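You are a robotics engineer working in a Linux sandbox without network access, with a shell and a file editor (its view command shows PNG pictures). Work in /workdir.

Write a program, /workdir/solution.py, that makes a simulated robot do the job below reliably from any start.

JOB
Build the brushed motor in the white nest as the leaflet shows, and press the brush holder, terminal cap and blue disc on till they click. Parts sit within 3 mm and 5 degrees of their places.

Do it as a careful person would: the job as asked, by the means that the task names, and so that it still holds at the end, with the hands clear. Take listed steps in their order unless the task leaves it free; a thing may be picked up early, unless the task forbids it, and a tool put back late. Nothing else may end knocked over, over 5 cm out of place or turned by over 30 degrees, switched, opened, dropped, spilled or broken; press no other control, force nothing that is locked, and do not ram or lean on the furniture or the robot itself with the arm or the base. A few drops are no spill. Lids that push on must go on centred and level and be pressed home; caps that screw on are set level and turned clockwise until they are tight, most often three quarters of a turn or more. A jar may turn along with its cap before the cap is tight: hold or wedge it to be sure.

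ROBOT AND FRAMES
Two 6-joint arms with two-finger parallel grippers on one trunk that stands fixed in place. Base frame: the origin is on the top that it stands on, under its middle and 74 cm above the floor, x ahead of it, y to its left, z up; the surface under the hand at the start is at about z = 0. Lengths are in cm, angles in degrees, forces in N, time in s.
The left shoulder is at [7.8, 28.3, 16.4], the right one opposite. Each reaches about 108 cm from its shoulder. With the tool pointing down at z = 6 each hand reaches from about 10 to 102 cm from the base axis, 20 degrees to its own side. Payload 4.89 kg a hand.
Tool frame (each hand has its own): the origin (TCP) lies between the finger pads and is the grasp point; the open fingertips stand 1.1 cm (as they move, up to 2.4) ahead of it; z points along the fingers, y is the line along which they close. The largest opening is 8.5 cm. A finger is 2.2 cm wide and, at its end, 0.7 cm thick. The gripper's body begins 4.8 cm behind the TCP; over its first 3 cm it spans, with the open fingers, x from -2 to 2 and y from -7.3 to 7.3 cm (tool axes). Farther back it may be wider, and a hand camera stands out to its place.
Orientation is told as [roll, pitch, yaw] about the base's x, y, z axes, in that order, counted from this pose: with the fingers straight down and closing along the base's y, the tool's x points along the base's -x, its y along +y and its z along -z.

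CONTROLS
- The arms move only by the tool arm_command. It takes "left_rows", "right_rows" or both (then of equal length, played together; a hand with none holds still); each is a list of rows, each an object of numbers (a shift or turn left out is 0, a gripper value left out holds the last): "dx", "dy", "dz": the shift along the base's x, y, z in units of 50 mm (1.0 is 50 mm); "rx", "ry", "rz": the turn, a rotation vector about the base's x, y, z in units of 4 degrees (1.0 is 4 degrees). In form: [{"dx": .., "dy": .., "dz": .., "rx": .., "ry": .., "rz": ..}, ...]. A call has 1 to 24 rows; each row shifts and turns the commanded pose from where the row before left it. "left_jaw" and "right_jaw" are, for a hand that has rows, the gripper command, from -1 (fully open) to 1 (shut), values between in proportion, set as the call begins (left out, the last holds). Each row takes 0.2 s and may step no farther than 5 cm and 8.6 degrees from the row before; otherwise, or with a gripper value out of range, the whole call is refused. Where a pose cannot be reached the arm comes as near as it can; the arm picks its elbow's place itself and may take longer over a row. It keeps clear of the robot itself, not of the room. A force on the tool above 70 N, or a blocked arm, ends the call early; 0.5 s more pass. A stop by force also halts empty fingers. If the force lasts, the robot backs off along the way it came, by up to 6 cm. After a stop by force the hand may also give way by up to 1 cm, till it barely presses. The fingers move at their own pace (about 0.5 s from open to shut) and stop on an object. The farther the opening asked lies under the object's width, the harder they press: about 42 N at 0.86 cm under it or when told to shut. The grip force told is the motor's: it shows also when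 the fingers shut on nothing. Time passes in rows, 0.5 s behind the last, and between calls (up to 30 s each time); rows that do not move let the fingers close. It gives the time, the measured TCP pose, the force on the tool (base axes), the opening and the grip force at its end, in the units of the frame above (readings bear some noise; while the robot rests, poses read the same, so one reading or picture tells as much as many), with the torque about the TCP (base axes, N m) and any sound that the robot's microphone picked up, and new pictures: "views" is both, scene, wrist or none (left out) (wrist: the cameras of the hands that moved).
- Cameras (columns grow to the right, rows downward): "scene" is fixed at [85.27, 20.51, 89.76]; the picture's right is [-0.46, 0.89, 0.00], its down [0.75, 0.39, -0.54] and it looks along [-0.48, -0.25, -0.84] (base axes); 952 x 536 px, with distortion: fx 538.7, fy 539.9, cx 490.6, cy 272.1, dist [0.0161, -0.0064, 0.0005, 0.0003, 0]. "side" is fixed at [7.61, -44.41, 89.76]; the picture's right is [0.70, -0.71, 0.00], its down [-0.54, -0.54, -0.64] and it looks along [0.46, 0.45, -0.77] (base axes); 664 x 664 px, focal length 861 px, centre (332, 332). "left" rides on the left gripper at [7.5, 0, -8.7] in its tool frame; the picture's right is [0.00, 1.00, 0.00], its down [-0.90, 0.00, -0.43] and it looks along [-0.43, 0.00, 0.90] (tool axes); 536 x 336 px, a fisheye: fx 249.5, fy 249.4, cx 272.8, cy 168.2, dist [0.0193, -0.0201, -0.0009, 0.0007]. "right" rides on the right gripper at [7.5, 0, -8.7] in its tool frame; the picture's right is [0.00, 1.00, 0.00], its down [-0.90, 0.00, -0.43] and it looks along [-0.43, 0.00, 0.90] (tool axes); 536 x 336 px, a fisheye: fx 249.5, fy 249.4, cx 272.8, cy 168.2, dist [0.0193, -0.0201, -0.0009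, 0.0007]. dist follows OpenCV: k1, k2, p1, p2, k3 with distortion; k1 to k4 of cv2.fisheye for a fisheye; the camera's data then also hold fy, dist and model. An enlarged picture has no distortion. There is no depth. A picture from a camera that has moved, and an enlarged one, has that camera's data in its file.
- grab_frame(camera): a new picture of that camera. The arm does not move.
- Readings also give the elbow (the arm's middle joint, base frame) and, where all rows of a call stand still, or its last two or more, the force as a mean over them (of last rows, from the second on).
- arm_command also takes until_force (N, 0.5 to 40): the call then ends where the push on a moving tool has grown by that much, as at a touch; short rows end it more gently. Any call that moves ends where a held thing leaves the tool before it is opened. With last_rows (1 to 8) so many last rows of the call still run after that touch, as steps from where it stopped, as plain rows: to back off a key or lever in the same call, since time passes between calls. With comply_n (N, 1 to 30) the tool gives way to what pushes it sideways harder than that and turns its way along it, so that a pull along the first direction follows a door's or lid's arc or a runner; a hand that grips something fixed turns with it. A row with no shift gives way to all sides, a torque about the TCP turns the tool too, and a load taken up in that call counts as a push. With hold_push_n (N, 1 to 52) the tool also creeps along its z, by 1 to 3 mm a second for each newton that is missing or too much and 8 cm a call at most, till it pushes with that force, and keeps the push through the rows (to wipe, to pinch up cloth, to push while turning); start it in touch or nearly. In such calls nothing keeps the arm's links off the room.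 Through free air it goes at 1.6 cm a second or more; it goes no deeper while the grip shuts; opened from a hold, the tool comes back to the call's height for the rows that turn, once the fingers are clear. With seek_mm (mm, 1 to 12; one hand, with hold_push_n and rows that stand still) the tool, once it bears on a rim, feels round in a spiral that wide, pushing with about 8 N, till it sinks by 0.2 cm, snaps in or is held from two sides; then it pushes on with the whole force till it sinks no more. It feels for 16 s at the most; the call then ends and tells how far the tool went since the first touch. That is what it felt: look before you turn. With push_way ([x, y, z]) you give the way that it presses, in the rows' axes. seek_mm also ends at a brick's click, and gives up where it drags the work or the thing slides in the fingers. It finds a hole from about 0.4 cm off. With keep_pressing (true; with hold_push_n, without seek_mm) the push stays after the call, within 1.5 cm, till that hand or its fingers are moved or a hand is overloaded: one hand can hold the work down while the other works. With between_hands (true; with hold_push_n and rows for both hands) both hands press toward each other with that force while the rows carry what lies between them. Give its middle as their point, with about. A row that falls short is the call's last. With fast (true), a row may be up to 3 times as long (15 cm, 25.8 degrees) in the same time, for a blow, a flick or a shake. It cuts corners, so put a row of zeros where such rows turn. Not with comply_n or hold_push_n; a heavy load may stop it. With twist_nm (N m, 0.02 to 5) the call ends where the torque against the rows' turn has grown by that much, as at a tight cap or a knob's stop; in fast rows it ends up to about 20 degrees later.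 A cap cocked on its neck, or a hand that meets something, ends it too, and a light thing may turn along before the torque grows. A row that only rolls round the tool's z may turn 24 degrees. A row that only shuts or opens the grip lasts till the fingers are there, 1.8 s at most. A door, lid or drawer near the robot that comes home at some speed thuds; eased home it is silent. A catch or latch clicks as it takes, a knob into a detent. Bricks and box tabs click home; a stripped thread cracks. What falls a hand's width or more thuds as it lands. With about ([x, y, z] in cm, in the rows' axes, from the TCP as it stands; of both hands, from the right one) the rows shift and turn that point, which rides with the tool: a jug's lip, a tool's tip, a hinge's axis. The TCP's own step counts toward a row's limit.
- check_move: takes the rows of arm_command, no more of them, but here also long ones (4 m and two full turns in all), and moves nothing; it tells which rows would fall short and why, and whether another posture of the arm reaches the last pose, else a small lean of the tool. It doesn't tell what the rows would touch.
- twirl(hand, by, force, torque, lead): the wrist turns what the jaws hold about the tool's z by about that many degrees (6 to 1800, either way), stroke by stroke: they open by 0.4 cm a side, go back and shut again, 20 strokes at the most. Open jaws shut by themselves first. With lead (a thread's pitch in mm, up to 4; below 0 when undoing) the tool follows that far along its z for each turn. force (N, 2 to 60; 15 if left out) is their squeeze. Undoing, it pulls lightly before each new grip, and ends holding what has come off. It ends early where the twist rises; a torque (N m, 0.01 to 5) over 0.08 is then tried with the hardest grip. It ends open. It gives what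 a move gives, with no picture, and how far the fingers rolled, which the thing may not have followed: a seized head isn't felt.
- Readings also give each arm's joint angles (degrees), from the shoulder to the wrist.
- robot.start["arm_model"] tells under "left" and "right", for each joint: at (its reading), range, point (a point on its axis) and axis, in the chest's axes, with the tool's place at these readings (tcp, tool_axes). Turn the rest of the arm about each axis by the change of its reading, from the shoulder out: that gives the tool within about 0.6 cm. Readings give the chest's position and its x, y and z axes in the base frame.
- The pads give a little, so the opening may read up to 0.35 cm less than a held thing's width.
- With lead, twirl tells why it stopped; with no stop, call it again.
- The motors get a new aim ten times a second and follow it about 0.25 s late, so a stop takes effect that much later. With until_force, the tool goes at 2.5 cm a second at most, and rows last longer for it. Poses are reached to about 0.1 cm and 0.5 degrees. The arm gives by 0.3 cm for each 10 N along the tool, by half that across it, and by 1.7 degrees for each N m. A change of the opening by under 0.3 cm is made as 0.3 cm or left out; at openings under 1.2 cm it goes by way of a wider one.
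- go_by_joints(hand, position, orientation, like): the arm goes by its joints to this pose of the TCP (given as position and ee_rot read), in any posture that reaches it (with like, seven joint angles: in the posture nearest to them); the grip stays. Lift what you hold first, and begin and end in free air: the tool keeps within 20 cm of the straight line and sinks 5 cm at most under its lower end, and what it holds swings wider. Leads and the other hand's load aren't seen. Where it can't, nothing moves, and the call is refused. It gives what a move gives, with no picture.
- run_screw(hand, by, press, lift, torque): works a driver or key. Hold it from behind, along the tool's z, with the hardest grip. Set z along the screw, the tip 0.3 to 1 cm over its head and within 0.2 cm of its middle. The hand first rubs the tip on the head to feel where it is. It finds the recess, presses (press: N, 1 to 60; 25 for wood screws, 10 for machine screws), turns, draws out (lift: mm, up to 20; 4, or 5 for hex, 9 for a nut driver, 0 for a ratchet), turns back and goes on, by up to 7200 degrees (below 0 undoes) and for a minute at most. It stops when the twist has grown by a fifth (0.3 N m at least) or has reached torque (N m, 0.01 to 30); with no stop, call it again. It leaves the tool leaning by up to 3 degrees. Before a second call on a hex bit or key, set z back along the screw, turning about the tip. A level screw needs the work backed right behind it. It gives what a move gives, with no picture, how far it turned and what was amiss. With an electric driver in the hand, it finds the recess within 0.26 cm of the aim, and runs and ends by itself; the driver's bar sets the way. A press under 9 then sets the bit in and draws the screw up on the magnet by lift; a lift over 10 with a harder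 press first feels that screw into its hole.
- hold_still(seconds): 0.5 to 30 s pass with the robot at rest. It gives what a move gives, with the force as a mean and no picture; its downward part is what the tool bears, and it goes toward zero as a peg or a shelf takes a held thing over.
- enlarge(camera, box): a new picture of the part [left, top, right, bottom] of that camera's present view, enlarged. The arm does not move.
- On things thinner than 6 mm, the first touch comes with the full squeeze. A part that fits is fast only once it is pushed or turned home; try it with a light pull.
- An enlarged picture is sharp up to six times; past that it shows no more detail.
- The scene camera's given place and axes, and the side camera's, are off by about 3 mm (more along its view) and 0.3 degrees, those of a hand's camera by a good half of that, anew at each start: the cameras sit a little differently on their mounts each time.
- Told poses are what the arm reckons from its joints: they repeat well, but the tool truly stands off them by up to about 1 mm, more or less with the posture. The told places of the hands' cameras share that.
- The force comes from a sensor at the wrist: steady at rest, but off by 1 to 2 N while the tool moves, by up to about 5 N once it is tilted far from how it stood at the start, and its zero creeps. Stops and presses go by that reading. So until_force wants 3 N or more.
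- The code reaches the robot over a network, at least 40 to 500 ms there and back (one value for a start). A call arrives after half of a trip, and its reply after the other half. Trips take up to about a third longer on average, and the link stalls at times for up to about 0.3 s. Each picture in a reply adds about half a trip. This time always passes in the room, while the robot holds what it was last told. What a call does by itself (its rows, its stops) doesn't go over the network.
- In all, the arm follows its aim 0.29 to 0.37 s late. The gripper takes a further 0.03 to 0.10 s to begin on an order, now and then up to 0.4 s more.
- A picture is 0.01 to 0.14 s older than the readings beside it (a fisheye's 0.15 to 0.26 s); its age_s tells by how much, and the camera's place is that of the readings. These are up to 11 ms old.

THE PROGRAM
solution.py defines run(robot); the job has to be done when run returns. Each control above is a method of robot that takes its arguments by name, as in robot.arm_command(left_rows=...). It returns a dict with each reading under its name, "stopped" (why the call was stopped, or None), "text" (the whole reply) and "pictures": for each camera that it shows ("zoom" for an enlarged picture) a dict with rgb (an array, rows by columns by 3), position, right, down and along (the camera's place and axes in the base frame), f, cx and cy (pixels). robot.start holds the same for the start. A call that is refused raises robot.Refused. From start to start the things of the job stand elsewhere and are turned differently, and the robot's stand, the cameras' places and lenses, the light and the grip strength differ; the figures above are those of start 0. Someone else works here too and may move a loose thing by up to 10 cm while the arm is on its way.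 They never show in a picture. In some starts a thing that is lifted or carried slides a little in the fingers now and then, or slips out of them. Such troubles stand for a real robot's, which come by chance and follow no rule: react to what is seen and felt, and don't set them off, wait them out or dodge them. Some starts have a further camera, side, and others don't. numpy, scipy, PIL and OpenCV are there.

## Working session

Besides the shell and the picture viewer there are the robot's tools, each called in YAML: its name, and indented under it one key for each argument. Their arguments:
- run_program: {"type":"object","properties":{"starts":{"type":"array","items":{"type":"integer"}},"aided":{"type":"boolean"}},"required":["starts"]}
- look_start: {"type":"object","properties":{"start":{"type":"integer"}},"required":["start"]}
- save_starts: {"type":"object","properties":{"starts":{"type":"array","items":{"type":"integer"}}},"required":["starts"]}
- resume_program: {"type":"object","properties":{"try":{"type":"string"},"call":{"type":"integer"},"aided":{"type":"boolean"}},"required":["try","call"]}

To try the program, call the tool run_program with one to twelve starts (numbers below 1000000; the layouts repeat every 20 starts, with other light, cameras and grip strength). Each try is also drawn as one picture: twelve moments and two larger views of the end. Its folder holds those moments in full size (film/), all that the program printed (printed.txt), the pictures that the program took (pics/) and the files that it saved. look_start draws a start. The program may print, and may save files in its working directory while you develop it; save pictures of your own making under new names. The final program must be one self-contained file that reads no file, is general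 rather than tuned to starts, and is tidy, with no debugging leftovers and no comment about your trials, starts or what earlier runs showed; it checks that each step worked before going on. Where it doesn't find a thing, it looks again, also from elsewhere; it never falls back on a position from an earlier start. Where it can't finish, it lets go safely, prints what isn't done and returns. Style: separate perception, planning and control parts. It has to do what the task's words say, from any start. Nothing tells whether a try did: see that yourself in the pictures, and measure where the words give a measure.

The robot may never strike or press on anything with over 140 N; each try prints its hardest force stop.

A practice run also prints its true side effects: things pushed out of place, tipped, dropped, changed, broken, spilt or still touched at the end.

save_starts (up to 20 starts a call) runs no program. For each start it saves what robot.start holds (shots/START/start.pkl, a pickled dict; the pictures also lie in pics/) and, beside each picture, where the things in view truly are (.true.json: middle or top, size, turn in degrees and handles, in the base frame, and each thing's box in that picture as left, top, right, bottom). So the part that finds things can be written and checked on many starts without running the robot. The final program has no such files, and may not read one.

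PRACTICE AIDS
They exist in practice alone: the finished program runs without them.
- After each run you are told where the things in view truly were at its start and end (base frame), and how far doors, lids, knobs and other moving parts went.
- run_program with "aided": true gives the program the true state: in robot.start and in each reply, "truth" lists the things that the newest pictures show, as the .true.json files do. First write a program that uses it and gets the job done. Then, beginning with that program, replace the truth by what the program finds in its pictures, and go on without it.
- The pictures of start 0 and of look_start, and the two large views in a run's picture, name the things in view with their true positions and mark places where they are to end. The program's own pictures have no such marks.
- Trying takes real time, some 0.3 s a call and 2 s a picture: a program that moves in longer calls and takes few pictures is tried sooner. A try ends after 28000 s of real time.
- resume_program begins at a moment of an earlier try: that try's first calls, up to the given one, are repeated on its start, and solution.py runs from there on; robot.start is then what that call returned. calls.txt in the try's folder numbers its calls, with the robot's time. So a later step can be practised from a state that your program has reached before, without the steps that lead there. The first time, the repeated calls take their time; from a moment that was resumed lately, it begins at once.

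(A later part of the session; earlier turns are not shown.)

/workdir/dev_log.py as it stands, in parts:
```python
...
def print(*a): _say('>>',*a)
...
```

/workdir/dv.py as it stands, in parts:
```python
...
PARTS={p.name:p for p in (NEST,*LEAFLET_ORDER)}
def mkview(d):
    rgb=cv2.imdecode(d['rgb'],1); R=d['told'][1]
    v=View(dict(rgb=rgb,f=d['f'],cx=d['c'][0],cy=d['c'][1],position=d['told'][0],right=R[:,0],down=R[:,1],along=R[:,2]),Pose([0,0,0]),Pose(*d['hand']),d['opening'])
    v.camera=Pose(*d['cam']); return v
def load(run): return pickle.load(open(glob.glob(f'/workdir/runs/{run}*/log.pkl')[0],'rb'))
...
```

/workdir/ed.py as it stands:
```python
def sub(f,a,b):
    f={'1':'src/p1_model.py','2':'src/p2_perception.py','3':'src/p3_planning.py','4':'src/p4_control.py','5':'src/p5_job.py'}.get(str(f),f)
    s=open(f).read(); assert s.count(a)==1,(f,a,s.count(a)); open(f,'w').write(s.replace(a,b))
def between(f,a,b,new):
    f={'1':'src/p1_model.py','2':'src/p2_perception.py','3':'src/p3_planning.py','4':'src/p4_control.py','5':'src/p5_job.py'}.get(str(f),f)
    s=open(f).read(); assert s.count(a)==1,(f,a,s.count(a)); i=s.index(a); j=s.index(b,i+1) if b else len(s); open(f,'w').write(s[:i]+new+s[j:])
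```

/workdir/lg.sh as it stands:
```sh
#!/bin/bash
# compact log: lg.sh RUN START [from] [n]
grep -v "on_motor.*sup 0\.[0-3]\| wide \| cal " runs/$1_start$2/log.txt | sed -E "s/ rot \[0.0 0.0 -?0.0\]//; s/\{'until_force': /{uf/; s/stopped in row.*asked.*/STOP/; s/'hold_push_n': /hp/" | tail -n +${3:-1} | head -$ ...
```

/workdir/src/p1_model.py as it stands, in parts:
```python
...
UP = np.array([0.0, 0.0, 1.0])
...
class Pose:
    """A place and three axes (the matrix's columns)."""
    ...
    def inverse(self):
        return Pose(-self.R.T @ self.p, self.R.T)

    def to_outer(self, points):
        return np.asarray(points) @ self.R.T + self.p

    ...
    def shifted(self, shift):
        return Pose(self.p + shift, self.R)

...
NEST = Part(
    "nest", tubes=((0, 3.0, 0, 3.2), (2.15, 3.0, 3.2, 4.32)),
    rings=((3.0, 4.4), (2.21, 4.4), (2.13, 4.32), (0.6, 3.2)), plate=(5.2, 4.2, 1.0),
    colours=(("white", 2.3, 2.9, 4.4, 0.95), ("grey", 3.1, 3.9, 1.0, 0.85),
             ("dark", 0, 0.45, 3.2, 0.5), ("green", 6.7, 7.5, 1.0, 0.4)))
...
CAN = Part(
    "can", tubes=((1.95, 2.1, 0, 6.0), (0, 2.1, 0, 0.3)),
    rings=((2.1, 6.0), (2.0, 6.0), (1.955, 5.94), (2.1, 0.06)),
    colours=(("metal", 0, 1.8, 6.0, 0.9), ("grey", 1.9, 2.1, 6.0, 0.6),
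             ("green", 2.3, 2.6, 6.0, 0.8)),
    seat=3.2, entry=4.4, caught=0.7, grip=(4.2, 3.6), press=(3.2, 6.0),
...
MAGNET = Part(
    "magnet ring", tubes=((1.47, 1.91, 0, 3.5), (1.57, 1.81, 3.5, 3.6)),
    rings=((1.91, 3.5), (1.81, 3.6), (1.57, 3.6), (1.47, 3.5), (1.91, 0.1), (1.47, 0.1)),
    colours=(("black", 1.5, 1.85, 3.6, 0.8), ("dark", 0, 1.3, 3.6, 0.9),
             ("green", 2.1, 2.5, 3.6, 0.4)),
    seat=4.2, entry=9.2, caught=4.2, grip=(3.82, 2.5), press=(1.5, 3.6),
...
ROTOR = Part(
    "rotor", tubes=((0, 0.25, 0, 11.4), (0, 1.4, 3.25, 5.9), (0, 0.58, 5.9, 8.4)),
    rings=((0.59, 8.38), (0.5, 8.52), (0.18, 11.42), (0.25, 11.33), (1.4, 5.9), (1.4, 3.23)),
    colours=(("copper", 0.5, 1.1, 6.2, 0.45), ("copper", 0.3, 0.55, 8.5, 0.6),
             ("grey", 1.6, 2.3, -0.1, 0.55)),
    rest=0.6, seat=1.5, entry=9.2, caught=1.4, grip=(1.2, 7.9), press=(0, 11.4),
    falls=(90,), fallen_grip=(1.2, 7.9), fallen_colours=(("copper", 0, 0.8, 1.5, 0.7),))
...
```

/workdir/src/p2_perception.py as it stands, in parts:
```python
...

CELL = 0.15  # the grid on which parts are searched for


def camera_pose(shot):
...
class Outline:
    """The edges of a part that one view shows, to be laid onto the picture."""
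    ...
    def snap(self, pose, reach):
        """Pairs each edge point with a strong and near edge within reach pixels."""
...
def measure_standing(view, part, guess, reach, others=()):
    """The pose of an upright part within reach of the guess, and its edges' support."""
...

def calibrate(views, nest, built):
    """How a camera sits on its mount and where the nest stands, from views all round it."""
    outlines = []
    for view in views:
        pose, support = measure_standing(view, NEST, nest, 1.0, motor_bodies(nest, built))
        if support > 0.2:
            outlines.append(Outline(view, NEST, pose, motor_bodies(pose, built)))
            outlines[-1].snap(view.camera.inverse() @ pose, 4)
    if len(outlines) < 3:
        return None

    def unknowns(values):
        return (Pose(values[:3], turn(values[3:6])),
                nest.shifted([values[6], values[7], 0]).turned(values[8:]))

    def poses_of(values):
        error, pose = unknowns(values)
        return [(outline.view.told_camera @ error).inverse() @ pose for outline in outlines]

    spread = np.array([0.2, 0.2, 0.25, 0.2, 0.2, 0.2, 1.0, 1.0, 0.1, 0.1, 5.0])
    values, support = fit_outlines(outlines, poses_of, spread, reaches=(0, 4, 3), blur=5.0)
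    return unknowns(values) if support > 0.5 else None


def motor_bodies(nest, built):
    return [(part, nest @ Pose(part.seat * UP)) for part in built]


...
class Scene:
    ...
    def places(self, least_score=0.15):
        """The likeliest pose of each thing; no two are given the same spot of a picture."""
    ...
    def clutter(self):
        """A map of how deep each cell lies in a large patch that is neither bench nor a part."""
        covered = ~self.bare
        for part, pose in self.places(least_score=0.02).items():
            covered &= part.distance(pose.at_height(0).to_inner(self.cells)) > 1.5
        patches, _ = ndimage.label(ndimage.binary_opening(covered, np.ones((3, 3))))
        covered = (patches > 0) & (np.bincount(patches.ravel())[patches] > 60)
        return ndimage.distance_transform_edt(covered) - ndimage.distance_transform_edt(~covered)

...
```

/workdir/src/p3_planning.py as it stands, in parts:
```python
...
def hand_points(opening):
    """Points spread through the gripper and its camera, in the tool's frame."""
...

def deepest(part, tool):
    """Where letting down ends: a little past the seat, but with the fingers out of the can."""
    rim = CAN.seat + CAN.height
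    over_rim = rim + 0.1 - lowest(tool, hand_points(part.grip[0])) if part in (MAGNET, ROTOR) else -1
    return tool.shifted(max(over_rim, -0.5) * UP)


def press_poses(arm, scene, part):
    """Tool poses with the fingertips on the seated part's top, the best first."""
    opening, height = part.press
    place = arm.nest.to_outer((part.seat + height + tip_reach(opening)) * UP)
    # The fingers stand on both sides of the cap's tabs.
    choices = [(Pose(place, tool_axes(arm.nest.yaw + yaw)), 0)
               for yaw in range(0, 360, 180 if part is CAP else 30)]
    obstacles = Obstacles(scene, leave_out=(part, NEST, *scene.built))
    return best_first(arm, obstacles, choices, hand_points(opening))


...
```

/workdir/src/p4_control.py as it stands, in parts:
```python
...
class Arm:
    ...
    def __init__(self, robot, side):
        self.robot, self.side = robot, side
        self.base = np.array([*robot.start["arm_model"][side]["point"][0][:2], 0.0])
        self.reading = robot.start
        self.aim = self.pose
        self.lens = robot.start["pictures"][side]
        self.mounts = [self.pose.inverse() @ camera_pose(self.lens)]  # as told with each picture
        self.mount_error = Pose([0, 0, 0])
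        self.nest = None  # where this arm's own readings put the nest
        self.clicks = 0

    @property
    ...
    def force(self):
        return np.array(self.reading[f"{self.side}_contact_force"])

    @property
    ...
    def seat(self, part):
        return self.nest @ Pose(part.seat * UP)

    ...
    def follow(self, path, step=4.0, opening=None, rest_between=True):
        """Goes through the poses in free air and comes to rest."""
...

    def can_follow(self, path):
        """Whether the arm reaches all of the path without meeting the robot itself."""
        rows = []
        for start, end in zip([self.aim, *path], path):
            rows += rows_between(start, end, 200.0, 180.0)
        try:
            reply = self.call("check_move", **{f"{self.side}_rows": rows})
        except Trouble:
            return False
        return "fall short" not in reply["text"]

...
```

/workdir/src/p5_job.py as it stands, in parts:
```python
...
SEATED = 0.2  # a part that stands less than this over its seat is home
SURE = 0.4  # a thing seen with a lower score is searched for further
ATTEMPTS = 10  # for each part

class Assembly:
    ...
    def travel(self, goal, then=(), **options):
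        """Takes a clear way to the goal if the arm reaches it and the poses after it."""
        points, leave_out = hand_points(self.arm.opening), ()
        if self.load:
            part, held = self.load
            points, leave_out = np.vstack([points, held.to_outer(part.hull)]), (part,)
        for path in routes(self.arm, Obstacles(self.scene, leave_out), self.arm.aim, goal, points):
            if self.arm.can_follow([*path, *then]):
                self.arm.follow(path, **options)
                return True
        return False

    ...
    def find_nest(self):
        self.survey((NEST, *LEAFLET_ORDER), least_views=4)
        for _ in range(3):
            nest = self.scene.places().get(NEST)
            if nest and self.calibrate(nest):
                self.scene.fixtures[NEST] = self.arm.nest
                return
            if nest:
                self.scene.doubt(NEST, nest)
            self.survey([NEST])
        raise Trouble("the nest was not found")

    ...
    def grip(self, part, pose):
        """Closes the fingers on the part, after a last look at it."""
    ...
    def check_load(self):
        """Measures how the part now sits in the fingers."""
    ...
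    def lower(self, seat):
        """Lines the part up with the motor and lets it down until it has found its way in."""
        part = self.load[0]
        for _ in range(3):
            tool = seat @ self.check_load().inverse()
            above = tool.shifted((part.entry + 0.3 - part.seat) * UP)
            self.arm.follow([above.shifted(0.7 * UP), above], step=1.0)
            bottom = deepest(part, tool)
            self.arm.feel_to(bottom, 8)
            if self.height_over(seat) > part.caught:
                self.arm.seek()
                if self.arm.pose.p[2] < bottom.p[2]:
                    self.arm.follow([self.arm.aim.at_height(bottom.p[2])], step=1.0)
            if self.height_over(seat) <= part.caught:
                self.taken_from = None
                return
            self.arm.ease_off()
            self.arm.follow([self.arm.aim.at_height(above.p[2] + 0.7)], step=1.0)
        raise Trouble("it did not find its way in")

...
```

```bash
cd /workdir && cat > e5.py <<'E'
from ed import *
# calibration with a depth search
between(2,'def calibrate(views','    if len(outlines) < 3','''def outline_of_nest(view, nest, built):
    """The nest's edges paired with the picture's, however far along its view the camera is off."""
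    best, best_support = None, 0.4
    for depth in sorted(np.arange(-1.3, 1.35, 0.13), key=abs):
        guess = nest.shifted(depth * view.camera.R[:, 2])
        pose, support = measure_standing(view, NEST, guess, 1.0, motor_bodies(guess, built))
        if support > best_support:
            best, best_support = pose, support
        if best_support > 0.7:
            break
    if best is None:
        return None
    outline = Outline(view, NEST, best, motor_bodies(best, built))
    outline.snap(view.camera.inverse() @ best, 4)
    return outline


def calibrate(views, nest, built):
    """How a camera sits on its mount and where the nest stands, from views all round it."""
    outlines = list(filter(None, (outline_of_nest(view, nest, built) for view in views)))
''')
sub(2,'[0.2, 0.2, 0.25, 0.2,','[0.2, 0.2, 0.35, 0.2,')
sub(2,'''        for part, pose in self.places(least_score=0.02).items():
            covered''','''        for part, pose in self.places(SURE).items():
            covered''')
sub(2,'CELL = 0.15  # the grid on which parts are searched for\n','CELL = 0.15  # the grid on which parts are searched for\nSURE = 0.4  # a sighting with a lower score may well be something else\n')
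sub(5,'SURE = 0.4  # a thing seen with a lower score is searched for further\n','')
sub(5,'nest = self.scene.places().get(NEST)','nest = self.scene.places(SURE).get(NEST)')
between(3,'def deepest','def press_poses','''def deepest(part, seat, held):
    """Where letting down ends: a little past the seat, but with the fingers out of the can."""
    tool, height = seat @ held.inverse(), -0.5
    if part in (MAGNET, ROTOR):
        fingers = tool.to_outer(hand_points(part.grip[0]))
        over_can = fingers[np.linalg.norm((fingers - seat.p)[:, :2], axis=1) < CAN.radius + 0.15]
        height = max(height, part.entry + 0.1 - over_can[:, 2].min())
    return tool.shifted(height * UP)


''')
sub(1,'caught=1.4','caught=1.6')
sub(5,'''            tool = seat @ self.check_load().inverse()
            above = tool.shifted((part.entry + 0.3 - part.seat) * UP)
''','''            held = self.check_load()
            above = (seat @ held.inverse()).shifted((part.entry + 0.3 - part.seat) * UP)
''')
sub(5,'deepest(part, tool)','deepest(part, seat, held)')
sub(4,'''        return np.array(self.reading[f"{self.side}_contact_force"])
''','''        return np.array(self.reading[f"{self.side}_contact_force"]) - self.force_in_air
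''')
sub(4,'''        self.clicks = 0
''','''        self.force_in_air = np.zeros(3)
        self.clicks = 0
''')
sub(4,'''    def can_follow(self''','''    def tare(self):
        """Takes the present force reading, in free air, as zero."""
        self.force_in_air = self.force_in_air + self.force

    def can_follow(self''')
sub(5,'''                self.arm.follow(path, **options)
''','''                self.arm.follow(path, **options)
                self.arm.tare()
''')
E
python3 e5.py; cat > t10.py <<'E'
from dv import *
import sys,time,glob
for f in sorted(glob.glob('runs/017*/log.pkl'))+sorted(glob.glob('runs/02[12]*/log.pkl')):
    L=pickle.load(open(f,'rb')); old=[l for l in open(f.replace('log.pkl','log.txt')) if ' cal ' in l]
    for e,o in zip([e for e in L if e['kind']=='cal'],old):
        t=time.time(); V=[mkview(d) for d in e['views']]; r=calibrate(V,Pose(*e['nest']),[PARTS[n] for n in e['built']])
        print(f[5:16],len(e['built']),r and (r[0].p.round(2),r[1].p[:2].round(2),round(r[1].yaw%180,2)),o.split('cal')[1].replace("'",'').strip()[2:75],round(time.time()-t))
E
timeout 570 python3 t10.py | sed 's/array//g' | cut -c1-170
```

```text
017_start10 0 (([-0.02, -0.05,  0.21]), ([22.06, 10.02]), 89.93) ([-0.02 -0.05 0.21], [-0.10 -0.07 0.01], [22.06 10.02 0.00], 89.93, 0.0) 4
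017_start11 0 (([-0.13, -0.21,  0.38]), ([22.06,  0.02]), 89.8) ([-0.13 -0.21 0.38], [0.10 -0.08 0.09], [22.06 0.02 0.00], 89.8, 0.04) 8
017_start11 4 (([-0.  ,  0.09,  0.3 ]), ([22.04, -0.08]), 89.95) ([-0.00 0.09 0.30], [-0.06 -0.21 0.05], [22.04 -0.08 0.00], 89.95, 0.03) 10
017_start12 0 (([0.01, 0.15, 0.08]), ([31.92,  9.92]), 89.88) ([0.01 0.15 0.08], [0.01 -0.02 -0.05], [31.92 9.92 0.00], 89.88, 0.03) 1
017_start13 0 (([-0.07, -0.15,  0.49]), ([21.98, 14.9 ]), 90.0) ([-0.07 -0.15 0.48], [0.29 -0.06 -0.13], [21.98 14.90 0.00], -270.0, 0.04 7
017_start14 0 (([ 0.3 , -0.09,  0.36]), ([22.01, 14.99]), 90.03) ([0.30 -0.09 0.36], [-0.03 -0.00 -0.09], [22.01 14.99 0.00], -269.97, 0.0 5
017_start15 0 (([-0.11,  0.16, -0.3 ]), ([12.05,  5.03]), 89.96) ([-0.11 0.16 -0.30], [0.18 0.04 0.06], [12.05 5.03 0.00], 89.95, 0.02) 7
017_start15 5 (([-0.01, -0.02, -0.17]), ([12.06,  4.95]), 89.9) ([-0.01 -0.02 -0.17], [-0.05 0.02 -0.06], [12.06 4.95 0.00], 89.9, 0.01) 3
017_start4/ 0 (([-0.04, -0.13,  0.09]), ([36.96, -5.05]), 89.97) ([-0.04 -0.13 0.09], [-0.07 0.22 -0.06], [36.96 -5.05 0.00], 89.97, 0.01) 2
017_start4/ 6 (([-0.08,  0.09,  0.  ]), ([36.91, -4.94]), 89.88) ([-0.08 0.09 0.00], [-0.02 0.29 0.01], [36.91 -4.94 0.00], 89.88, 0.03) 4
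017_start5/ 0 (([ 0.21, -0.18,  0.57]), ([22.05,  9.93]), 89.93) ([0.21 -0.18 0.57], [0.04 -0.09 -0.05], [22.05 9.94 0.00], 89.93, 0.02) 10
017_start6/ 0 (([-0.23, -0.12,  0.28]), ([27.02,  4.86]), 90.07) ([-0.23 -0.12 0.28], [-0.06 -0.16 -0.00], [27.02 4.86 0.00], -269.93, 0.0 5
017_start7/ 0 (([-0.01, -0.14, -0.24]), ([37.1 , -5.01]), 89.93) ([-0.01 -0.14 -0.24], [0.08 -0.15 0.07], [37.10 -5.01 0.00], 89.93, 0.01) 3
017_start7/ 5 (([-0.12,  0.14,  0.28]), ([37.07, -5.06]), 90.17) ([-0.12 0.14 0.28], [-0.02 0.05 -0.17], [37.07 -5.06 0.00], -269.82, 0.0) 4
017_start8/ 0 (([ 0.01,  0.03, -0.14]), ([31.96, 10.01]), 89.78) ([0.01 0.03 -0.14], [0.08 0.06 0.15], [31.96 10.01 0.00], 89.78, 0.01) 3
017_start9/ 0 (([ 0.02,  0.22, -0.19]), ([36.92, -5.  ]), 89.95) ([0.02 0.22 -0.19], [0.08 -0.02 -0.15], [36.92 -5.00 0.00], 89.95, 0.02) 6
021_start2/ 0 (([0.08, 0.02, 0.34]), ([17.08,  4.97]), 89.95) ([0.08 0.02 0.34], [0.02 -0.17 0.07], [17.08 4.97 0.00], 89.95, 0.02) 6
021_start2/ 0 (([-0.01,  0.1 , -0.03]), ([17.07,  4.91]), 90.08) ([-0.01 0.10 -0.03], [0.05 0.04 -0.14], [17.07 4.91 0.00], -269.92, 0.04) 3
021_start5/ 0 (([ 0.22, -0.2 ,  0.55]), ([22.04,  9.94]), 89.89) ([0.21 -0.20 0.52], [-0.02 -0.09 -0.01], [22.04 9.94 0.00], 89.86, 0.01) 11
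021_start5/ 2 (([-0.1 ,  0.18, -0.18]), ([21.92,  9.99]), 89.96) ([-0.10 0.18 -0.17], [0.18 -0.23 -0.19], [21.92 9.99 0.00], 89.95, 0.02) 12
021_start9/ 0 (([ 0.04,  0.22, -0.19]), ([36.91, -5.  ]), 90.08) ([0.04 0.22 -0.19], [0.08 -0.04 -0.28], [36.91 -5.00 0.00], -269.93, 0.03 6
021_start9/ 0 (([-0.01,  0.08,  0.13]), ([36.91, -4.93]), 89.9) ([-0.01 0.08 0.13], [0.02 -0.06 -0.14], [36.91 -4.93 0.00], 89.9, 0.04) 2
022_start12 0 (([-0.  ,  0.14,  0.07]), ([31.92,  9.92]), 89.91) ([-0.00 0.14 0.07], [-0.00 0.01 -0.08], [31.92 9.92 0.00], 89.91, 0.02) 1
022_start12 3 (([ 0.05,  0.1 , -0.04]), ([31.92, 10.06]), 89.91) ([0.05 0.10 -0.04], [0.02 0.06 -0.12], [31.92 10.06 0.00], 89.91, 0.03) 6
022_start3/ 0 (([-0.06, -0.28,  0.59]), ([37.02, -4.93]), 89.88) None 8
022_start3/ 0 (([-0.08, -0.21,  0.57]), ([37.03, -4.92]), 90.05) None 9
022_start7/ 0 (([-0.02, -0.13, -0.24]), ([37.1 , -5.03]), 89.9) ([-0.02 -0.13 -0.24], [0.08 -0.15 0.15], [37.10 -5.03 0.00], 89.9, 0.01) 3
022_start7/ 3 (([-0.1 ,  0.13,  0.3 ]), ([37.06, -5.08]), 89.85) ([-0.10 0.13 0.29], [-0.07 -0.06 0.11], [37.06 -5.08 0.00], 89.85, 0.0) 12
022_start9/ 0 (([ 0.05,  0.22, -0.18]), ([36.92, -5.01]), 90.01) ([0.05 0.22 -0.18], [0.08 -0.09 -0.24], [36.92 -5.01 0.00], -269.99, 0.04 5
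022_start9/ 3 (([-0.01,  0.06,  0.13]), ([36.91, -4.93]), 89.75) ([-0.01 0.06 0.13], [-0.02 -0.11 -0.00], [36.91 -4.93 0.00], 89.76, 0.05) 4
```

```bash
cd /workdir && ./lg.sh 017 15 1 400 | awk '/brush holder/{f=1} f' | cut -c1-140
```

```text
#25 standing brush holder [20.00 -19.64 0.00] d [-0.10 -0.06 0.00] sup 0.90 like 0.97 turn -87.6
#26 standing brush holder [20.01 -19.61 0.00] d [0.01 0.03 0.00] sup 0.92 like 0.97 turn -87.4
   t168 r [20.02 -19.62 2.72] yaw -268 o 5.76 F [-0.1 0.1 0.2] {uf5} 
   t169 r [20.04 -19.61 2.75] yaw -268 o 4.2 F [-0.3 -0.2 -0.1]  
#27 held brush holder [-0.01 -0.01 2.74] d [-0.01 -0.04 -0.01] rot [0.1 0.1 0.0] sup 0.94  turn -87.2
#28 held brush holder [-0.02 -0.01 2.75] d [-0.00 -0.01 0.01] rot [0.1 -0.1 0.0] sup 0.86  turn -89.9
   t181 r [12.04 5.08 11.69] yaw 90 o 4.2 F [-0.2 0.0 0.7] {uf8} STOP
#29 held brush holder [-0.02 -0.01 2.75] d [-0.01 0.00 -0.00] rot [-0.0 -0.2 -0.0] sup 0.79  turn 89.8
   t183 r [12.05 5.09 11.67] yaw 90 o 4.2 F [-1.8 -4.2 16.0] {hp15} 
   t185 r [12.05 5.08 11.66] yaw 90 o 4.2 F [-1.7 -2.2 25.0] {hp25} 
   t187 r [12.00 5.05 11.58] yaw 90 o 4.2 F [-3.4 -5.9 34.0] {hp35}  heard: snap
#30 on_motor brush holder [12.03 5.00 8.83] d [-0.01 -0.04 0.03] sup 0.88  turn 89.8
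#32 standing terminal cap [25.21 -27.66 0.00] d [-0.02 -0.19 0.00] sup 0.97 like 1.00 turn 15.7
#33 standing terminal cap [25.21 -27.65 0.00] d [0.00 0.01 0.00] sup 0.96 like 1.00 turn 15.6
   t258 l [25.22 -27.63 2.57] yaw 16 o 5.72 F [-0.7 -0.3 0.5] {uf5} 
   t260 l [25.22 -27.63 2.59] yaw 16 o 4.2 F [-1.6 -0.2 0.1]  
#34 held terminal cap [0.05 -0.04 2.61] d [0.03 -0.02 0.02] rot [0.0 -0.4 0.0] sup 0.93  turn 15.6
#35 held terminal cap [0.05 -0.03 2.61] d [0.00 0.01 -0.01] rot [0.1 0.1 0.0] sup 0.93  turn 89.7
   t271 l [12.06 4.85 12.82] yaw -90 o 4.2 F [-1.9 0.7 1.6] {uf8} STOP
#36 held terminal cap [0.04 -0.02 2.63] d [-0.02 0.01 0.02] rot [0.1 -0.2 0.0] sup 0.82  turn 89.9
   t274 l [12.06 4.81 12.80] yaw -90 o 4.2 F [-3.4 3.4 14.1] {hp15} 
   t276 l [12.05 4.81 12.79] yaw -90 o 4.2 F [-3.2 3.7 24.7] {hp25} 
   t278 l [12.02 4.84 12.66] yaw -90 o 4.2 F [-4.2 5.2 32.6] {hp35}  heard: snap
#37 on_motor terminal cap [12.04 5.01 10.15] d [-0.03 0.05 0.05] sup 0.92  turn 89.9
#38 standing blue disc [0.06 11.70 0.00] d [-0.14 -0.16 0.00] sup 0.81 like 0.98 turn -0.6
#39 standing blue disc [0.07 11.69 0.00] d [0.01 -0.01 0.00] sup 0.83 like 0.98 turn -0.6
   t293 l [0.02 11.73 2.83] yaw -90 o 2.64 F [0.0 -0.5 0.0] {uf5} 
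   t294 l [0.02 11.72 2.84] yaw -90 o 1.16 F [-0.5 -1.0 -0.3]  
#40 held blue disc [0.01 0.03 2.79] d [0.04 -0.02 -0.05] rot [-0.0 0.0 0.0] sup 0.87  turn -1.0
#41 held blue disc [0.00 0.02 2.82] d [-0.01 -0.01 0.03] rot [-0.0 0.2 0.0] sup 0.84  turn 0.2
   t301 l [12.04 4.99 15.50] yaw -71 o 1.16 F [-1.0 0.8 0.6] {uf8} STOP
   t319 l [11.90 4.45 14.95] yaw -72 o 1.16 F [-0.1 3.2 7.1] {hp8, 'seek_mm': 5} 
#42 held blue disc [0.02 0.03 2.79] d [0.02 0.01 -0.03] rot [0.0 0.6 -0.0] sup 0.90  turn -1.0
   t321 l [11.92 4.43 14.91] yaw -72 o 1.16 F [0.0 3.9 14.4] {hp15} 
   t323 l [11.94 4.50 14.90] yaw -72 o 1.16 F [-0.2 5.5 26.0] {hp25} 
   t325 l [12.00 4.51 14.78] yaw -72 o 1.16 F [-0.1 7.1 34.0] {hp35}  heard: snap
#43 on_motor blue disc [12.00 4.99 11.93] d [-0.06 0.04 0.03] sup 0.74  turn -2.2
>> The motor is built.
real 2180
```

```bash
cd /workdir && for s in 4 5 6 7 8 9 10 11 12 13 14; do echo "-- $s"; ./lg.sh 017 $s 1 400 | awk '/on_motor terminal cap/{print} /held blue disc/{f=1} f' | grep -v "held\|standing\|uf5\|real\|>>" | sed -E 's/ yaw \S+ o \S+//; s/stopped in row 2 \(\w+ hand\): //' | cut -c1-110 | grep -v "hp15} $\|hp25} $\|hp35} $\|hp45} $\|] *$"; done
```

```text
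-- 4
#39 on_motor terminal cap [36.95 -5.09 10.00] d [-0.00 -0.04 -0.10] sup 0.92  turn -89.9
   t333 l [37.03 -5.08 14.82] F [0.1 0.1 1.4] {uf8} STOP
   t338 l [37.02 -5.08 14.71] F [-3.8 4.3 24.0] {hp25}  heard: snap
#46 on_motor blue disc [36.91 -4.94 11.95] d [-0.01 0.00 0.05] sup 0.69  turn -0.2
-- 5
#39 on_motor terminal cap [22.00 9.92 10.21] d [-0.05 -0.01 0.11] sup 0.94  turn 88.8
#40 on_motor terminal cap [22.03 9.91 10.07] d [-0.02 -0.02 -0.03] sup 0.95  turn 88.6
   t281 r [22.03 9.96 14.94] F [-0.1 0.2 1.5] {uf8} STOP
   t286 r [22.01 9.95 14.72] F [-2.8 -2.3 23.8] {hp25}  heard: snap
#46 on_motor blue disc [21.96 9.86 11.94] d [-0.09 -0.07 0.04] sup 0.77  turn -1.5
-- 6
#36 on_motor terminal cap [27.00 4.88 10.10] d [-0.01 0.01 0.00] sup 0.96  turn -89.5
   t294 r [27.01 4.92 14.88] F [-0.3 -0.7 0.7] {uf8} STOP
   t301 r [27.03 4.96 14.66] F [-3.0 -4.3 33.0] {hp35}  heard: snap
#42 on_motor blue disc [26.94 4.81 11.92] d [-0.07 -0.07 0.02] sup 0.76  turn -0.5
-- 7
#37 on_motor terminal cap [37.07 -5.11 10.10] d [0.01 -0.05 0.00] sup 0.95  turn -89.7
   t325 l [37.08 -5.10 14.90] F [-0.2 -0.1 1.5] {uf8} STOP
   t330 l [37.08 -5.14 14.76] F [-2.8 1.0 22.9] {hp25}  heard: snap
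#43 on_motor blue disc [37.09 -5.07 11.93] d [0.02 -0.01 0.03] sup 0.71  turn 0.1
-- 8
#36 on_motor terminal cap [31.96 10.04 10.13] d [-0.00 0.03 0.03] sup 0.94  turn 89.6
   t291 r [31.98 9.97 14.91] F [-0.7 -0.6 1.3] {uf8} STOP
   t298 r [32.01 9.98 14.78] F [-4.6 -4.1 32.1] {hp35}  heard: snap
#42 on_motor blue disc [31.94 10.02 11.91] d [-0.02 0.01 0.01] sup 0.80  turn 0.3
-- 9
#36 on_motor terminal cap [36.87 -5.00 10.10] d [-0.06 -0.00 -0.00] sup 0.92  turn 89.9
   t256 r [36.96 -5.03 14.81] F [0.1 -0.6 1.5] {uf8} STOP
   t263 r [37.00 -5.01 14.52] F [-3.5 -3.1 33.3] {hp35}  heard: snap
#42 on_motor blue disc [36.84 -5.02 11.94] d [-0.09 -0.02 0.04] sup 0.73  turn 3.4
-- 10
#43 on_motor terminal cap [22.04 10.00 10.12] d [-0.02 -0.01 0.02] sup 0.95  turn 89.9
   t287 r [22.00 10.00 14.84] F [0.3 0.1 2.4] {uf8} STOP
   t294 r [22.04 10.03 14.70] F [-2.0 -5.0 36.5] {hp35}  heard: snap
#49 on_motor blue disc [22.03 9.93 11.93] d [-0.02 -0.08 0.03] sup 0.70  turn 0.4
-- 11
#44 on_motor terminal cap [22.07 0.02 10.07] d [0.01 -0.00 -0.03] sup 0.94  turn 89.0
   t436 r [22.07 0.02 14.82] F [0.8 0.0 1.1] {uf8} STOP
   t439 r [22.07 0.04 14.70] F [0.9 -3.4 15.6] {hp15}  heard: snap
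#50 on_motor blue disc [22.11 0.05 11.87] d [0.05 0.03 -0.03] sup 0.85  turn -1.6
-- 12
#36 on_motor terminal cap [31.89 9.90 10.10] d [-0.03 -0.02 -0.00] sup 0.93  turn 90.0
   t236 r [31.99 9.89 14.82] F [1.1 -0.8 0.6] {uf8} STOP
   t241 r [31.99 9.94 14.52] F [-3.8 -3.0 35.1] {hp35}  heard: snap
#42 on_motor blue disc [31.88 9.90 11.89] d [-0.04 -0.02 -0.01] sup 0.87  turn 2.5
-- 13
#36 on_motor terminal cap [21.96 14.86 10.09] d [-0.02 -0.04 -0.01] sup 0.93  turn -89.6
   t266 r [21.99 14.93 14.85] F [-0.4 0.1 1.4] {uf8} STOP
   t271 r [21.98 14.95 14.68] F [-2.9 -3.1 25.0] {hp25}  heard: snap
#42 on_motor blue disc [21.95 14.87 11.93] d [-0.03 -0.03 0.03] sup 0.78  turn 1.2
-- 14
#36 on_motor terminal cap [21.99 14.90 10.13] d [-0.02 -0.08 0.03] sup 0.97  turn -90.0
   t274 r [21.97 14.91 14.91] F [-0.5 -0.5 1.9] {uf8} STOP
   t279 r [21.99 14.91 14.78] F [-3.3 -3.0 22.4] {hp25}  heard: snap
#42 on_motor blue disc [21.98 14.90 11.93] d [-0.03 -0.08 0.03] sup 0.79  turn 0.0
```

```bash
cd /workdir && ls && wc -l src/*.py && cat build.sh && cat src/p1_model.py
```

```text
build.sh
dev_log.py
dev_survey.py
dev_tip.py
dev_x.py
dev_y.py
dv.py
e1.py
e2.py
e3.py
e4.py
e5.py
ed.py
fallen.pkl
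geo.py
geo2.py
geo3.py
good_017.py
lg.sh
lib0.py
mont.py
pics
runs
shots
show.py
solution.py
src
start0
summ.py
t.py
t10.py
t2.py
t3.py
t4.py
t5.py
t6.py
t7.py
t8.py
t9.py
vis0.py
  292 src/p1_model.py
  530 src/p2_perception.py
  224 src/p3_planning.py
  170 src/p4_control.py
  358 src/p5_job.py
 1574 total
#!/bin/bash
cd /workdir; python3 - "$@" <<'P'
import sys,glob
s='\n\n'.join(open(f).read().rstrip('\n')+'\n' for f in sorted(glob.glob('src/p*.py'))+sys.argv[1:])
open('solution.py','w').write(s)
compile(s,'solution.py','exec')
P
"""Builds the brushed motor M42 in its nest, in the order of the leaflet.

Lengths are in cm, angles in degrees and forces in N; places are in the base frame.
The file has five parts: model, perception, planning, control and the job itself.
"""
import math
from dataclasses import dataclass, field
from functools import cached_property

import cv2
import numpy as np
from scipy import ndimage
from scipy.optimize import least_squares
from scipy.spatial.transform import Rotation

# ======================================================================================
# Model: frames, the robot's measures and the parts' measures
# ======================================================================================

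UP = np.array([0.0, 0.0, 1.0])
FINGERS_DOWN = np.diag([-1.0, 1.0, -1.0])
SIDES = {"left": 1, "right": -1}
FULL_OPENING = 8.5
WRIST_BACK = 24.2  # how far the wrist lies behind the TCP
WRIST_OFFSET = 13.3  # how far the wrist stands beside the plane in which an arm folds


def turn(vector):
    """The rotation matrix of a rotation vector in degrees."""
    return Rotation.from_rotvec(np.radians(vector)).as_matrix()


def turn_between(start, end):
    """The rotation vector that takes one set of axes to another."""
    return np.degrees(Rotation.from_matrix(end @ start.T).as_rotvec())


def unit(vector):
    return vector / np.linalg.norm(vector, axis=-1, keepdims=True)


def apart(a, b):
    """The level distance between two poses."""
    return np.linalg.norm((a.p - b.p)[:2])


def wrap(angle, period=360.0):
    return (angle + period / 2) % period - period / 2


def heading(angle):
    return np.array([math.cos(math.radians(angle)), math.sin(math.radians(angle)), 0.0])


def bearing(vector):
    return math.degrees(math.atan2(vector[1], vector[0]))


def tool_axes(yaw, pitch=0.0):
    """The tool pointing down, leaning by pitch about its closing line and turned by yaw."""
    return turn([0, 0, yaw]) @ turn([0, pitch, 0]) @ FINGERS_DOWN


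def tip_reach(opening):
    """How far the fingertips stand ahead of the TCP; they swing on 5.7 cm links."""
    return math.sqrt(5.715 ** 2 - (opening / 2 - 0.5) ** 2) - 3.26


@dataclass
class Pose:
    """A place and three axes (the matrix's columns)."""
    p: np.ndarray
    R: np.ndarray = field(default_factory=lambda: np.eye(3))

    def __post_init__(self):
        self.p = np.array(self.p, float)

    def __matmul__(self, other):
        return Pose(self.p + self.R @ other.p, self.R @ other.R)

    def inverse(self):
        return Pose(-self.R.T @ self.p, self.R.T)

    def to_outer(self, points):
        return np.asarray(points) @ self.R.T + self.p

    def to_inner(self, points):
        return (np.asarray(points) - self.p) @ self.R

    def shifted(self, shift):
        return Pose(self.p + shift, self.R)

    def at_height(self, z):
        return Pose([self.p[0], self.p[1], z], self.R)

    def toward(self, other, share):
        return Pose(self.p + share * (other.p - self.p),
                    turn(share * turn_between(self.R, other.R)) @ self.R)

    def turned(self, vector, about=None):
        about = self.p if about is None else about
        return Pose(about + turn(vector) @ (self.p - about), turn(vector) @ self.R)

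    @property
    def yaw(self):
        """The turn about the vertical, read from the y axis."""
        return bearing(self.R[:, 1]) - 90

    @property
    def tilt(self):
        """The angle between the z axis and the vertical."""
        return math.degrees(math.acos(np.clip(self.R[2, 2], -1, 1)))

    @property
    def upright(self):
        return self.tilt < 5


def finger_boxes(opening):
    """Boxes around both fingers in the tool's frame, as pairs of opposite corners."""
    gap, tip = opening / 2, tip_reach(opening)
    boxes = np.array([[[-1.1, gap, tip - 3.8], [1.1, gap + 0.75, tip]],
                      [[-1.1, gap + 0.7, tip - 3.8], [1.1, gap + 1.5, tip - 1.0]],
                      [[-1.5, gap + 0.7, tip - 3.8], [1.5, gap + 2.4, tip - 2.6]],
                      [[-2.0, gap + 0.1, -7.8], [2.0, gap + 3.1, tip - 3.8]]])
    return np.concatenate([boxes, np.sort(boxes * [1, -1, 1], axis=1)])


HAND_BOXES = np.array([[[-1.5, -5.6, -4.8], [1.5, 5.6, -3.6]],  # the fingers' outer links
                       [[-2.0, -7.0, -9.4], [2.0, 7.0, -4.8]],  # their knuckles
                       [[-4.0, -5.0, -22.0], [4.0, 5.0, -7.8]],  # the gripper's body
                       [[4.0, -2.5, -13.0], [10.0, 2.5, -7.2]],  # the camera
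                       [[-6.0, -7.0, -30.0], [6.0, 7.0, -22.0]]])  # the wrist


@dataclass(frozen=True, eq=False)
class Part:
    """A round thing; heights count from its foot."""
    name: str
    tubes: tuple  # its solid: inner radius, outer radius, bottom, top
    rings: tuple = ()  # its sharp edges: radius, height
    plate: tuple = None  # half length, half width and height of a plate under it
    colours: tuple = ()  # seen from above: colour, inner radius, outer radius, height, least share
    marks: tuple = None  # what tells its turn: colour, two radii, height, first angle, number
    rest: float = 0.0  # height of its foot where it waits on the bench
    seat: float = 0.0  # height of its foot in the finished motor
    entry: float = 0.0  # height of its foot when it meets the motor
    caught: float = 0.0  # once it is less than this over its seat, it has found its way in
    clicks: bool = False
    grip: tuple = None  # its width where it is taken, and the height at which the fingertips end
    press: tuple = None  # the opening and the height at which the fingertips bear on its top
    falls: tuple = ()  # the tilts at which it comes to rest after a fall
    fallen_colours: tuple = ()  # as colours, about its middle
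    face: tuple = None  # a ring of colour that tells its top from its foot
    fallen_grip: tuple = None  # its width where it is taken then, and the height of that place

    @property
    def height(self):
        return max(tube[3] for tube in self.tubes)

    @property
    def radius(self):
        return max(tube[1] for tube in self.tubes)

    @cached_property
    def hull(self):
        """Points on the outer rims of its solid."""
        return np.array([outer * heading(angle) + height * UP for _, outer, bottom, top in self.tubes
                         for height in (bottom, top) for angle in range(0, 360, 30)])

    @cached_property
    def edges(self):
        """Points along the sharp edges, and the edges' directions there."""
        points, directions = [], []
        for radius, height in self.rings:
            angles = np.linspace(0, 2 * np.pi, 30 + int(25 * radius), endpoint=False)
            outward = np.stack([np.cos(angles), np.sin(angles), 0 * angles], axis=1)
            points.append(radius * outward + height * UP)
            directions.append(np.cross(UP, outward))
        for chamfer in ([0.14, 0.14, 0], [0, 0, 0.14]) if self.plate else ():
            for outward in map(heading, (0, 90, 180, 270)):
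                along = np.cross(UP, outward)
                side = outward + np.linspace(-0.9, 0.9, 20)[:, None] * along + UP
                points.append(side * np.subtract(self.plate, chamfer))
                directions.append(np.tile(along, (20, 1)))
        return np.concatenate(points), np.concatenate(directions)

    def flanks(self, eye):
        """Points along the lines where its round sides end for the eye, and their directions."""
        points = []
        for _, outer, bottom, top in self.tubes:
            spread = math.degrees(math.acos(min(outer / np.hypot(*eye[:2]), 1)))
            points += [outer * heading(bearing(eye) + side * spread) + height * UP
                       for side in (-1, 1) for height in np.arange(bottom + 0.1, top, 0.14)]
        return np.array(points), np.tile(UP, (len(points), 1))

    def distance(self, points):
        """How far points are from the part, its hollows filled; below zero inside."""
        radius, height = np.hypot(points[..., 0], points[..., 1]), points[..., 2]
        gaps = [np.max([radius - outer, height - top, bottom - 0.5 - height], axis=0)
                for _, outer, bottom, top in self.tubes]
        if self.plate:
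            gaps.append((abs(points) - self.plate).max(axis=-1))
        return np.min(gaps, axis=0)

    def contains(self, points):
        radius, height = np.hypot(points[..., 0], points[..., 1]), points[..., 2]
        return np.any([(radius >= inner) & (radius < outer) & (height > bottom) & (height < top)
                       for inner, outer, bottom, top in self.tubes], axis=0)

    def misturn(self, pose, seat):
        """By how much it has to be turned to lie as in its seat."""
        return wrap(seat.yaw - pose.yaw, 360 / self.marks[-1]) if self.marks else 0.0

    def width(self, pose):
        """How wide it is where the fingers take it."""
        return (self.grip if pose.upright else self.fallen_grip)[0]

    def middle(self, pose):
        """The point about which it is searched for and taken when it has fallen."""
        return pose.to_outer(self.fallen_grip[1] * UP)

    def tipped(self, place, yaw, tilt):
        """Its pose on the bench, tipped by tilt toward yaw, with its middle over the place."""
        pose = Pose(place, turn(yaw * UP) @ turn([0, tilt, 0])) @ Pose(-self.fallen_grip[1] * UP)
        return pose.shifted(-pose.to_outer(self.hull)[:, 2].min() * UP)


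NEST = Part(
    "nest", tubes=((0, 3.0, 0, 3.2), (2.15, 3.0, 3.2, 4.32)),
    rings=((3.0, 4.4), (2.21, 4.4), (2.13, 4.32), (0.6, 3.2)), plate=(5.2, 4.2, 1.0),
    colours=(("white", 2.3, 2.9, 4.4, 0.95), ("grey", 3.1, 3.9, 1.0, 0.85),
             ("dark", 0, 0.45, 3.2, 0.5), ("green", 6.7, 7.5, 1.0, 0.4)))
STAND = Part("rotor stand", tubes=((0, 1.4, 0, 3.1), (0, 3.5, 0, 0.5)))
CAN = Part(
    "can", tubes=((1.95, 2.1, 0, 6.0), (0, 2.1, 0, 0.3)),
    rings=((2.1, 6.0), (2.0, 6.0), (1.955, 5.94), (2.1, 0.06)),
    colours=(("metal", 0, 1.8, 6.0, 0.9), ("grey", 1.9, 2.1, 6.0, 0.6),
             ("green", 2.3, 2.6, 6.0, 0.8)),
    seat=3.2, entry=4.4, caught=0.7, grip=(4.2, 3.6), press=(3.2, 6.0),
    falls=(15, 90, 180), fallen_grip=(4.2, 3.0), face=("metal", 0, 1.8, 6.0, 0.6),
    fallen_colours=(("grey", 0, 2.0, 2.5, 0.9), ("green", 3.8, 4.6, 2.5, 0.5)))
SLEEVE = Part(
    "flux sleeve", tubes=((2.13, 2.35, 0, 3.2),),
    rings=((2.35, 3.2), (2.19, 3.2), (2.13, 3.1), (2.35, 0)),
    colours=(("yellow", 2.15, 2.35, 3.2, 0.6), ("dark", 0, 1.9, 3.2, 0.5)),
    seat=4.4, entry=9.2, caught=4.0, grip=(4.7, 0.7), press=(4.45, 3.2),
    falls=(15, 90), fallen_grip=(4.7, 1.6),
    fallen_colours=(("yellow", 0, 2.4, 2.5, 0.3), ("green", 3.2, 4.0, 2.5, 0.5)))
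MAGNET = Part(
    "magnet ring", tubes=((1.47, 1.91, 0, 3.5), (1.57, 1.81, 3.5, 3.6)),
    rings=((1.91, 3.5), (1.81, 3.6), (1.57, 3.6), (1.47, 3.5), (1.91, 0.1), (1.47, 0.1)),
    colours=(("black", 1.5, 1.85, 3.6, 0.8), ("dark", 0, 1.3, 3.6, 0.9),
             ("green", 2.1, 2.5, 3.6, 0.4)),
    seat=4.2, entry=9.2, caught=4.2, grip=(3.82, 2.5), press=(1.5, 3.6),
    falls=(15, 90), fallen_grip=(3.82, 1.8),
    fallen_colours=(("black", 0, 1.9, 2.0, 0.9), ("green", 2.9, 3.6, 2.0, 0.5)))
ROTOR = Part(
    "rotor", tubes=((0, 0.25, 0, 11.4), (0, 1.4, 3.25, 5.9), (0, 0.58, 5.9, 8.4)),
    rings=((0.59, 8.38), (0.5, 8.52), (0.18, 11.42), (0.25, 11.33), (1.4, 5.9), (1.4, 3.23)),
    colours=(("copper", 0.5, 1.1, 6.2, 0.45), ("copper", 0.3, 0.55, 8.5, 0.6),
             ("grey", 1.6, 2.3, -0.1, 0.55)),
    rest=0.6, seat=1.5, entry=9.2, caught=1.6, grip=(1.2, 7.9), press=(0, 11.4),
    falls=(90,), fallen_grip=(1.2, 7.9), fallen_colours=(("copper", 0, 0.8, 1.5, 0.7),))
BRUSH_HOLDER = Part(
    "brush holder", tubes=((1.8, 2.1, 0.4, 1.5), (0.73, 1.93, 0, 0.65)),
    rings=((2.1, 1.5), (1.8, 1.43), (0.72, 0.65), (2.1, 0.4)),
    colours=(("white", 1.8, 2.05, 1.5, 0.9), ("yellow", 0.7, 1.6, 1.3, 0.08),
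             ("green", 2.4, 2.8, 1.5, 0.5)),
    marks=("orange", 1.0, 1.6, 1.0, 90, 2),
    seat=8.8, entry=12.9, caught=0.28, clicks=True, grip=(4.2, 0.55), press=(3.0, 1.5),
    falls=(18, 90, 162, 180), fallen_grip=(4.2, 0.9), face=("yellow", 0.7, 1.6, 1.3, 0.03),
    fallen_colours=(("white", 0, 2.0, 1.5, 0.6), ("green", 2.5, 3.2, 1.5, 0.6)))
CAP = Part(
    "terminal cap", tubes=((0.265, 2.1, 0.2, 0.97), (0.265, 0.7, 0, 1.3), (0.265, 1.78, 0, 0.2)),
    rings=((2.1, 0.95), (0.7, 1.3), (0.265, 1.3), (2.1, 0.2)),
    colours=(("black", 0.9, 1.9, 1.0, 0.85), ("yellow", 0.3, 0.65, 1.3, 0.7),
             ("green", 2.4, 2.8, 1.0, 0.5)),
    marks=("yellow", 1.3, 2.1, 1.4, 0, 2),
    seat=10.1, entry=12.9, caught=0.28, clicks=True, grip=(4.2, 0.38), press=(1.8, 0.97),
    falls=(18, 90, 164, 180), fallen_grip=(4.2, 0.6), face=("yellow", 0.3, 0.65, 1.3, 0.3),
    fallen_colours=(("black", 0, 2.0, 1.2, 0.5), ("green", 2.5, 3.2, 1.2, 0.6)))
DISC = Part(
    "blue disc", tubes=((0, 1.45, 0, 0.21), (0, 0.6, 0, 1.25)),
    rings=((1.45, 0.21), (1.45, 0), (0.96, 0.21), (0.6, 1.24), (0.54, 1.3), (0.6, 0.21)),
    colours=(("blue", 0, 0.9, 0.5, 0.9), ("white", 1.0, 1.35, 0.22, 0.15),
             ("green", 1.8, 2.2, 0.22, 0.5)),
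    marks=("white", 1.05, 1.3, 0.22, 0, 20),
    seat=11.9, entry=12.9, caught=0.6, clicks=True, grip=(1.2, 0.4), press=(0, 1.3),
    falls=(25, 128, 180), fallen_grip=(2.9, 0.1),
    fallen_colours=(("blue", 0, 1.4, 1.2, 0.7), ("green", 1.9, 2.5, 1.2, 0.5)))
LEAFLET_ORDER = (CAN, SLEEVE, MAGNET, ROTOR, BRUSH_HOLDER, CAP, DISC)
```

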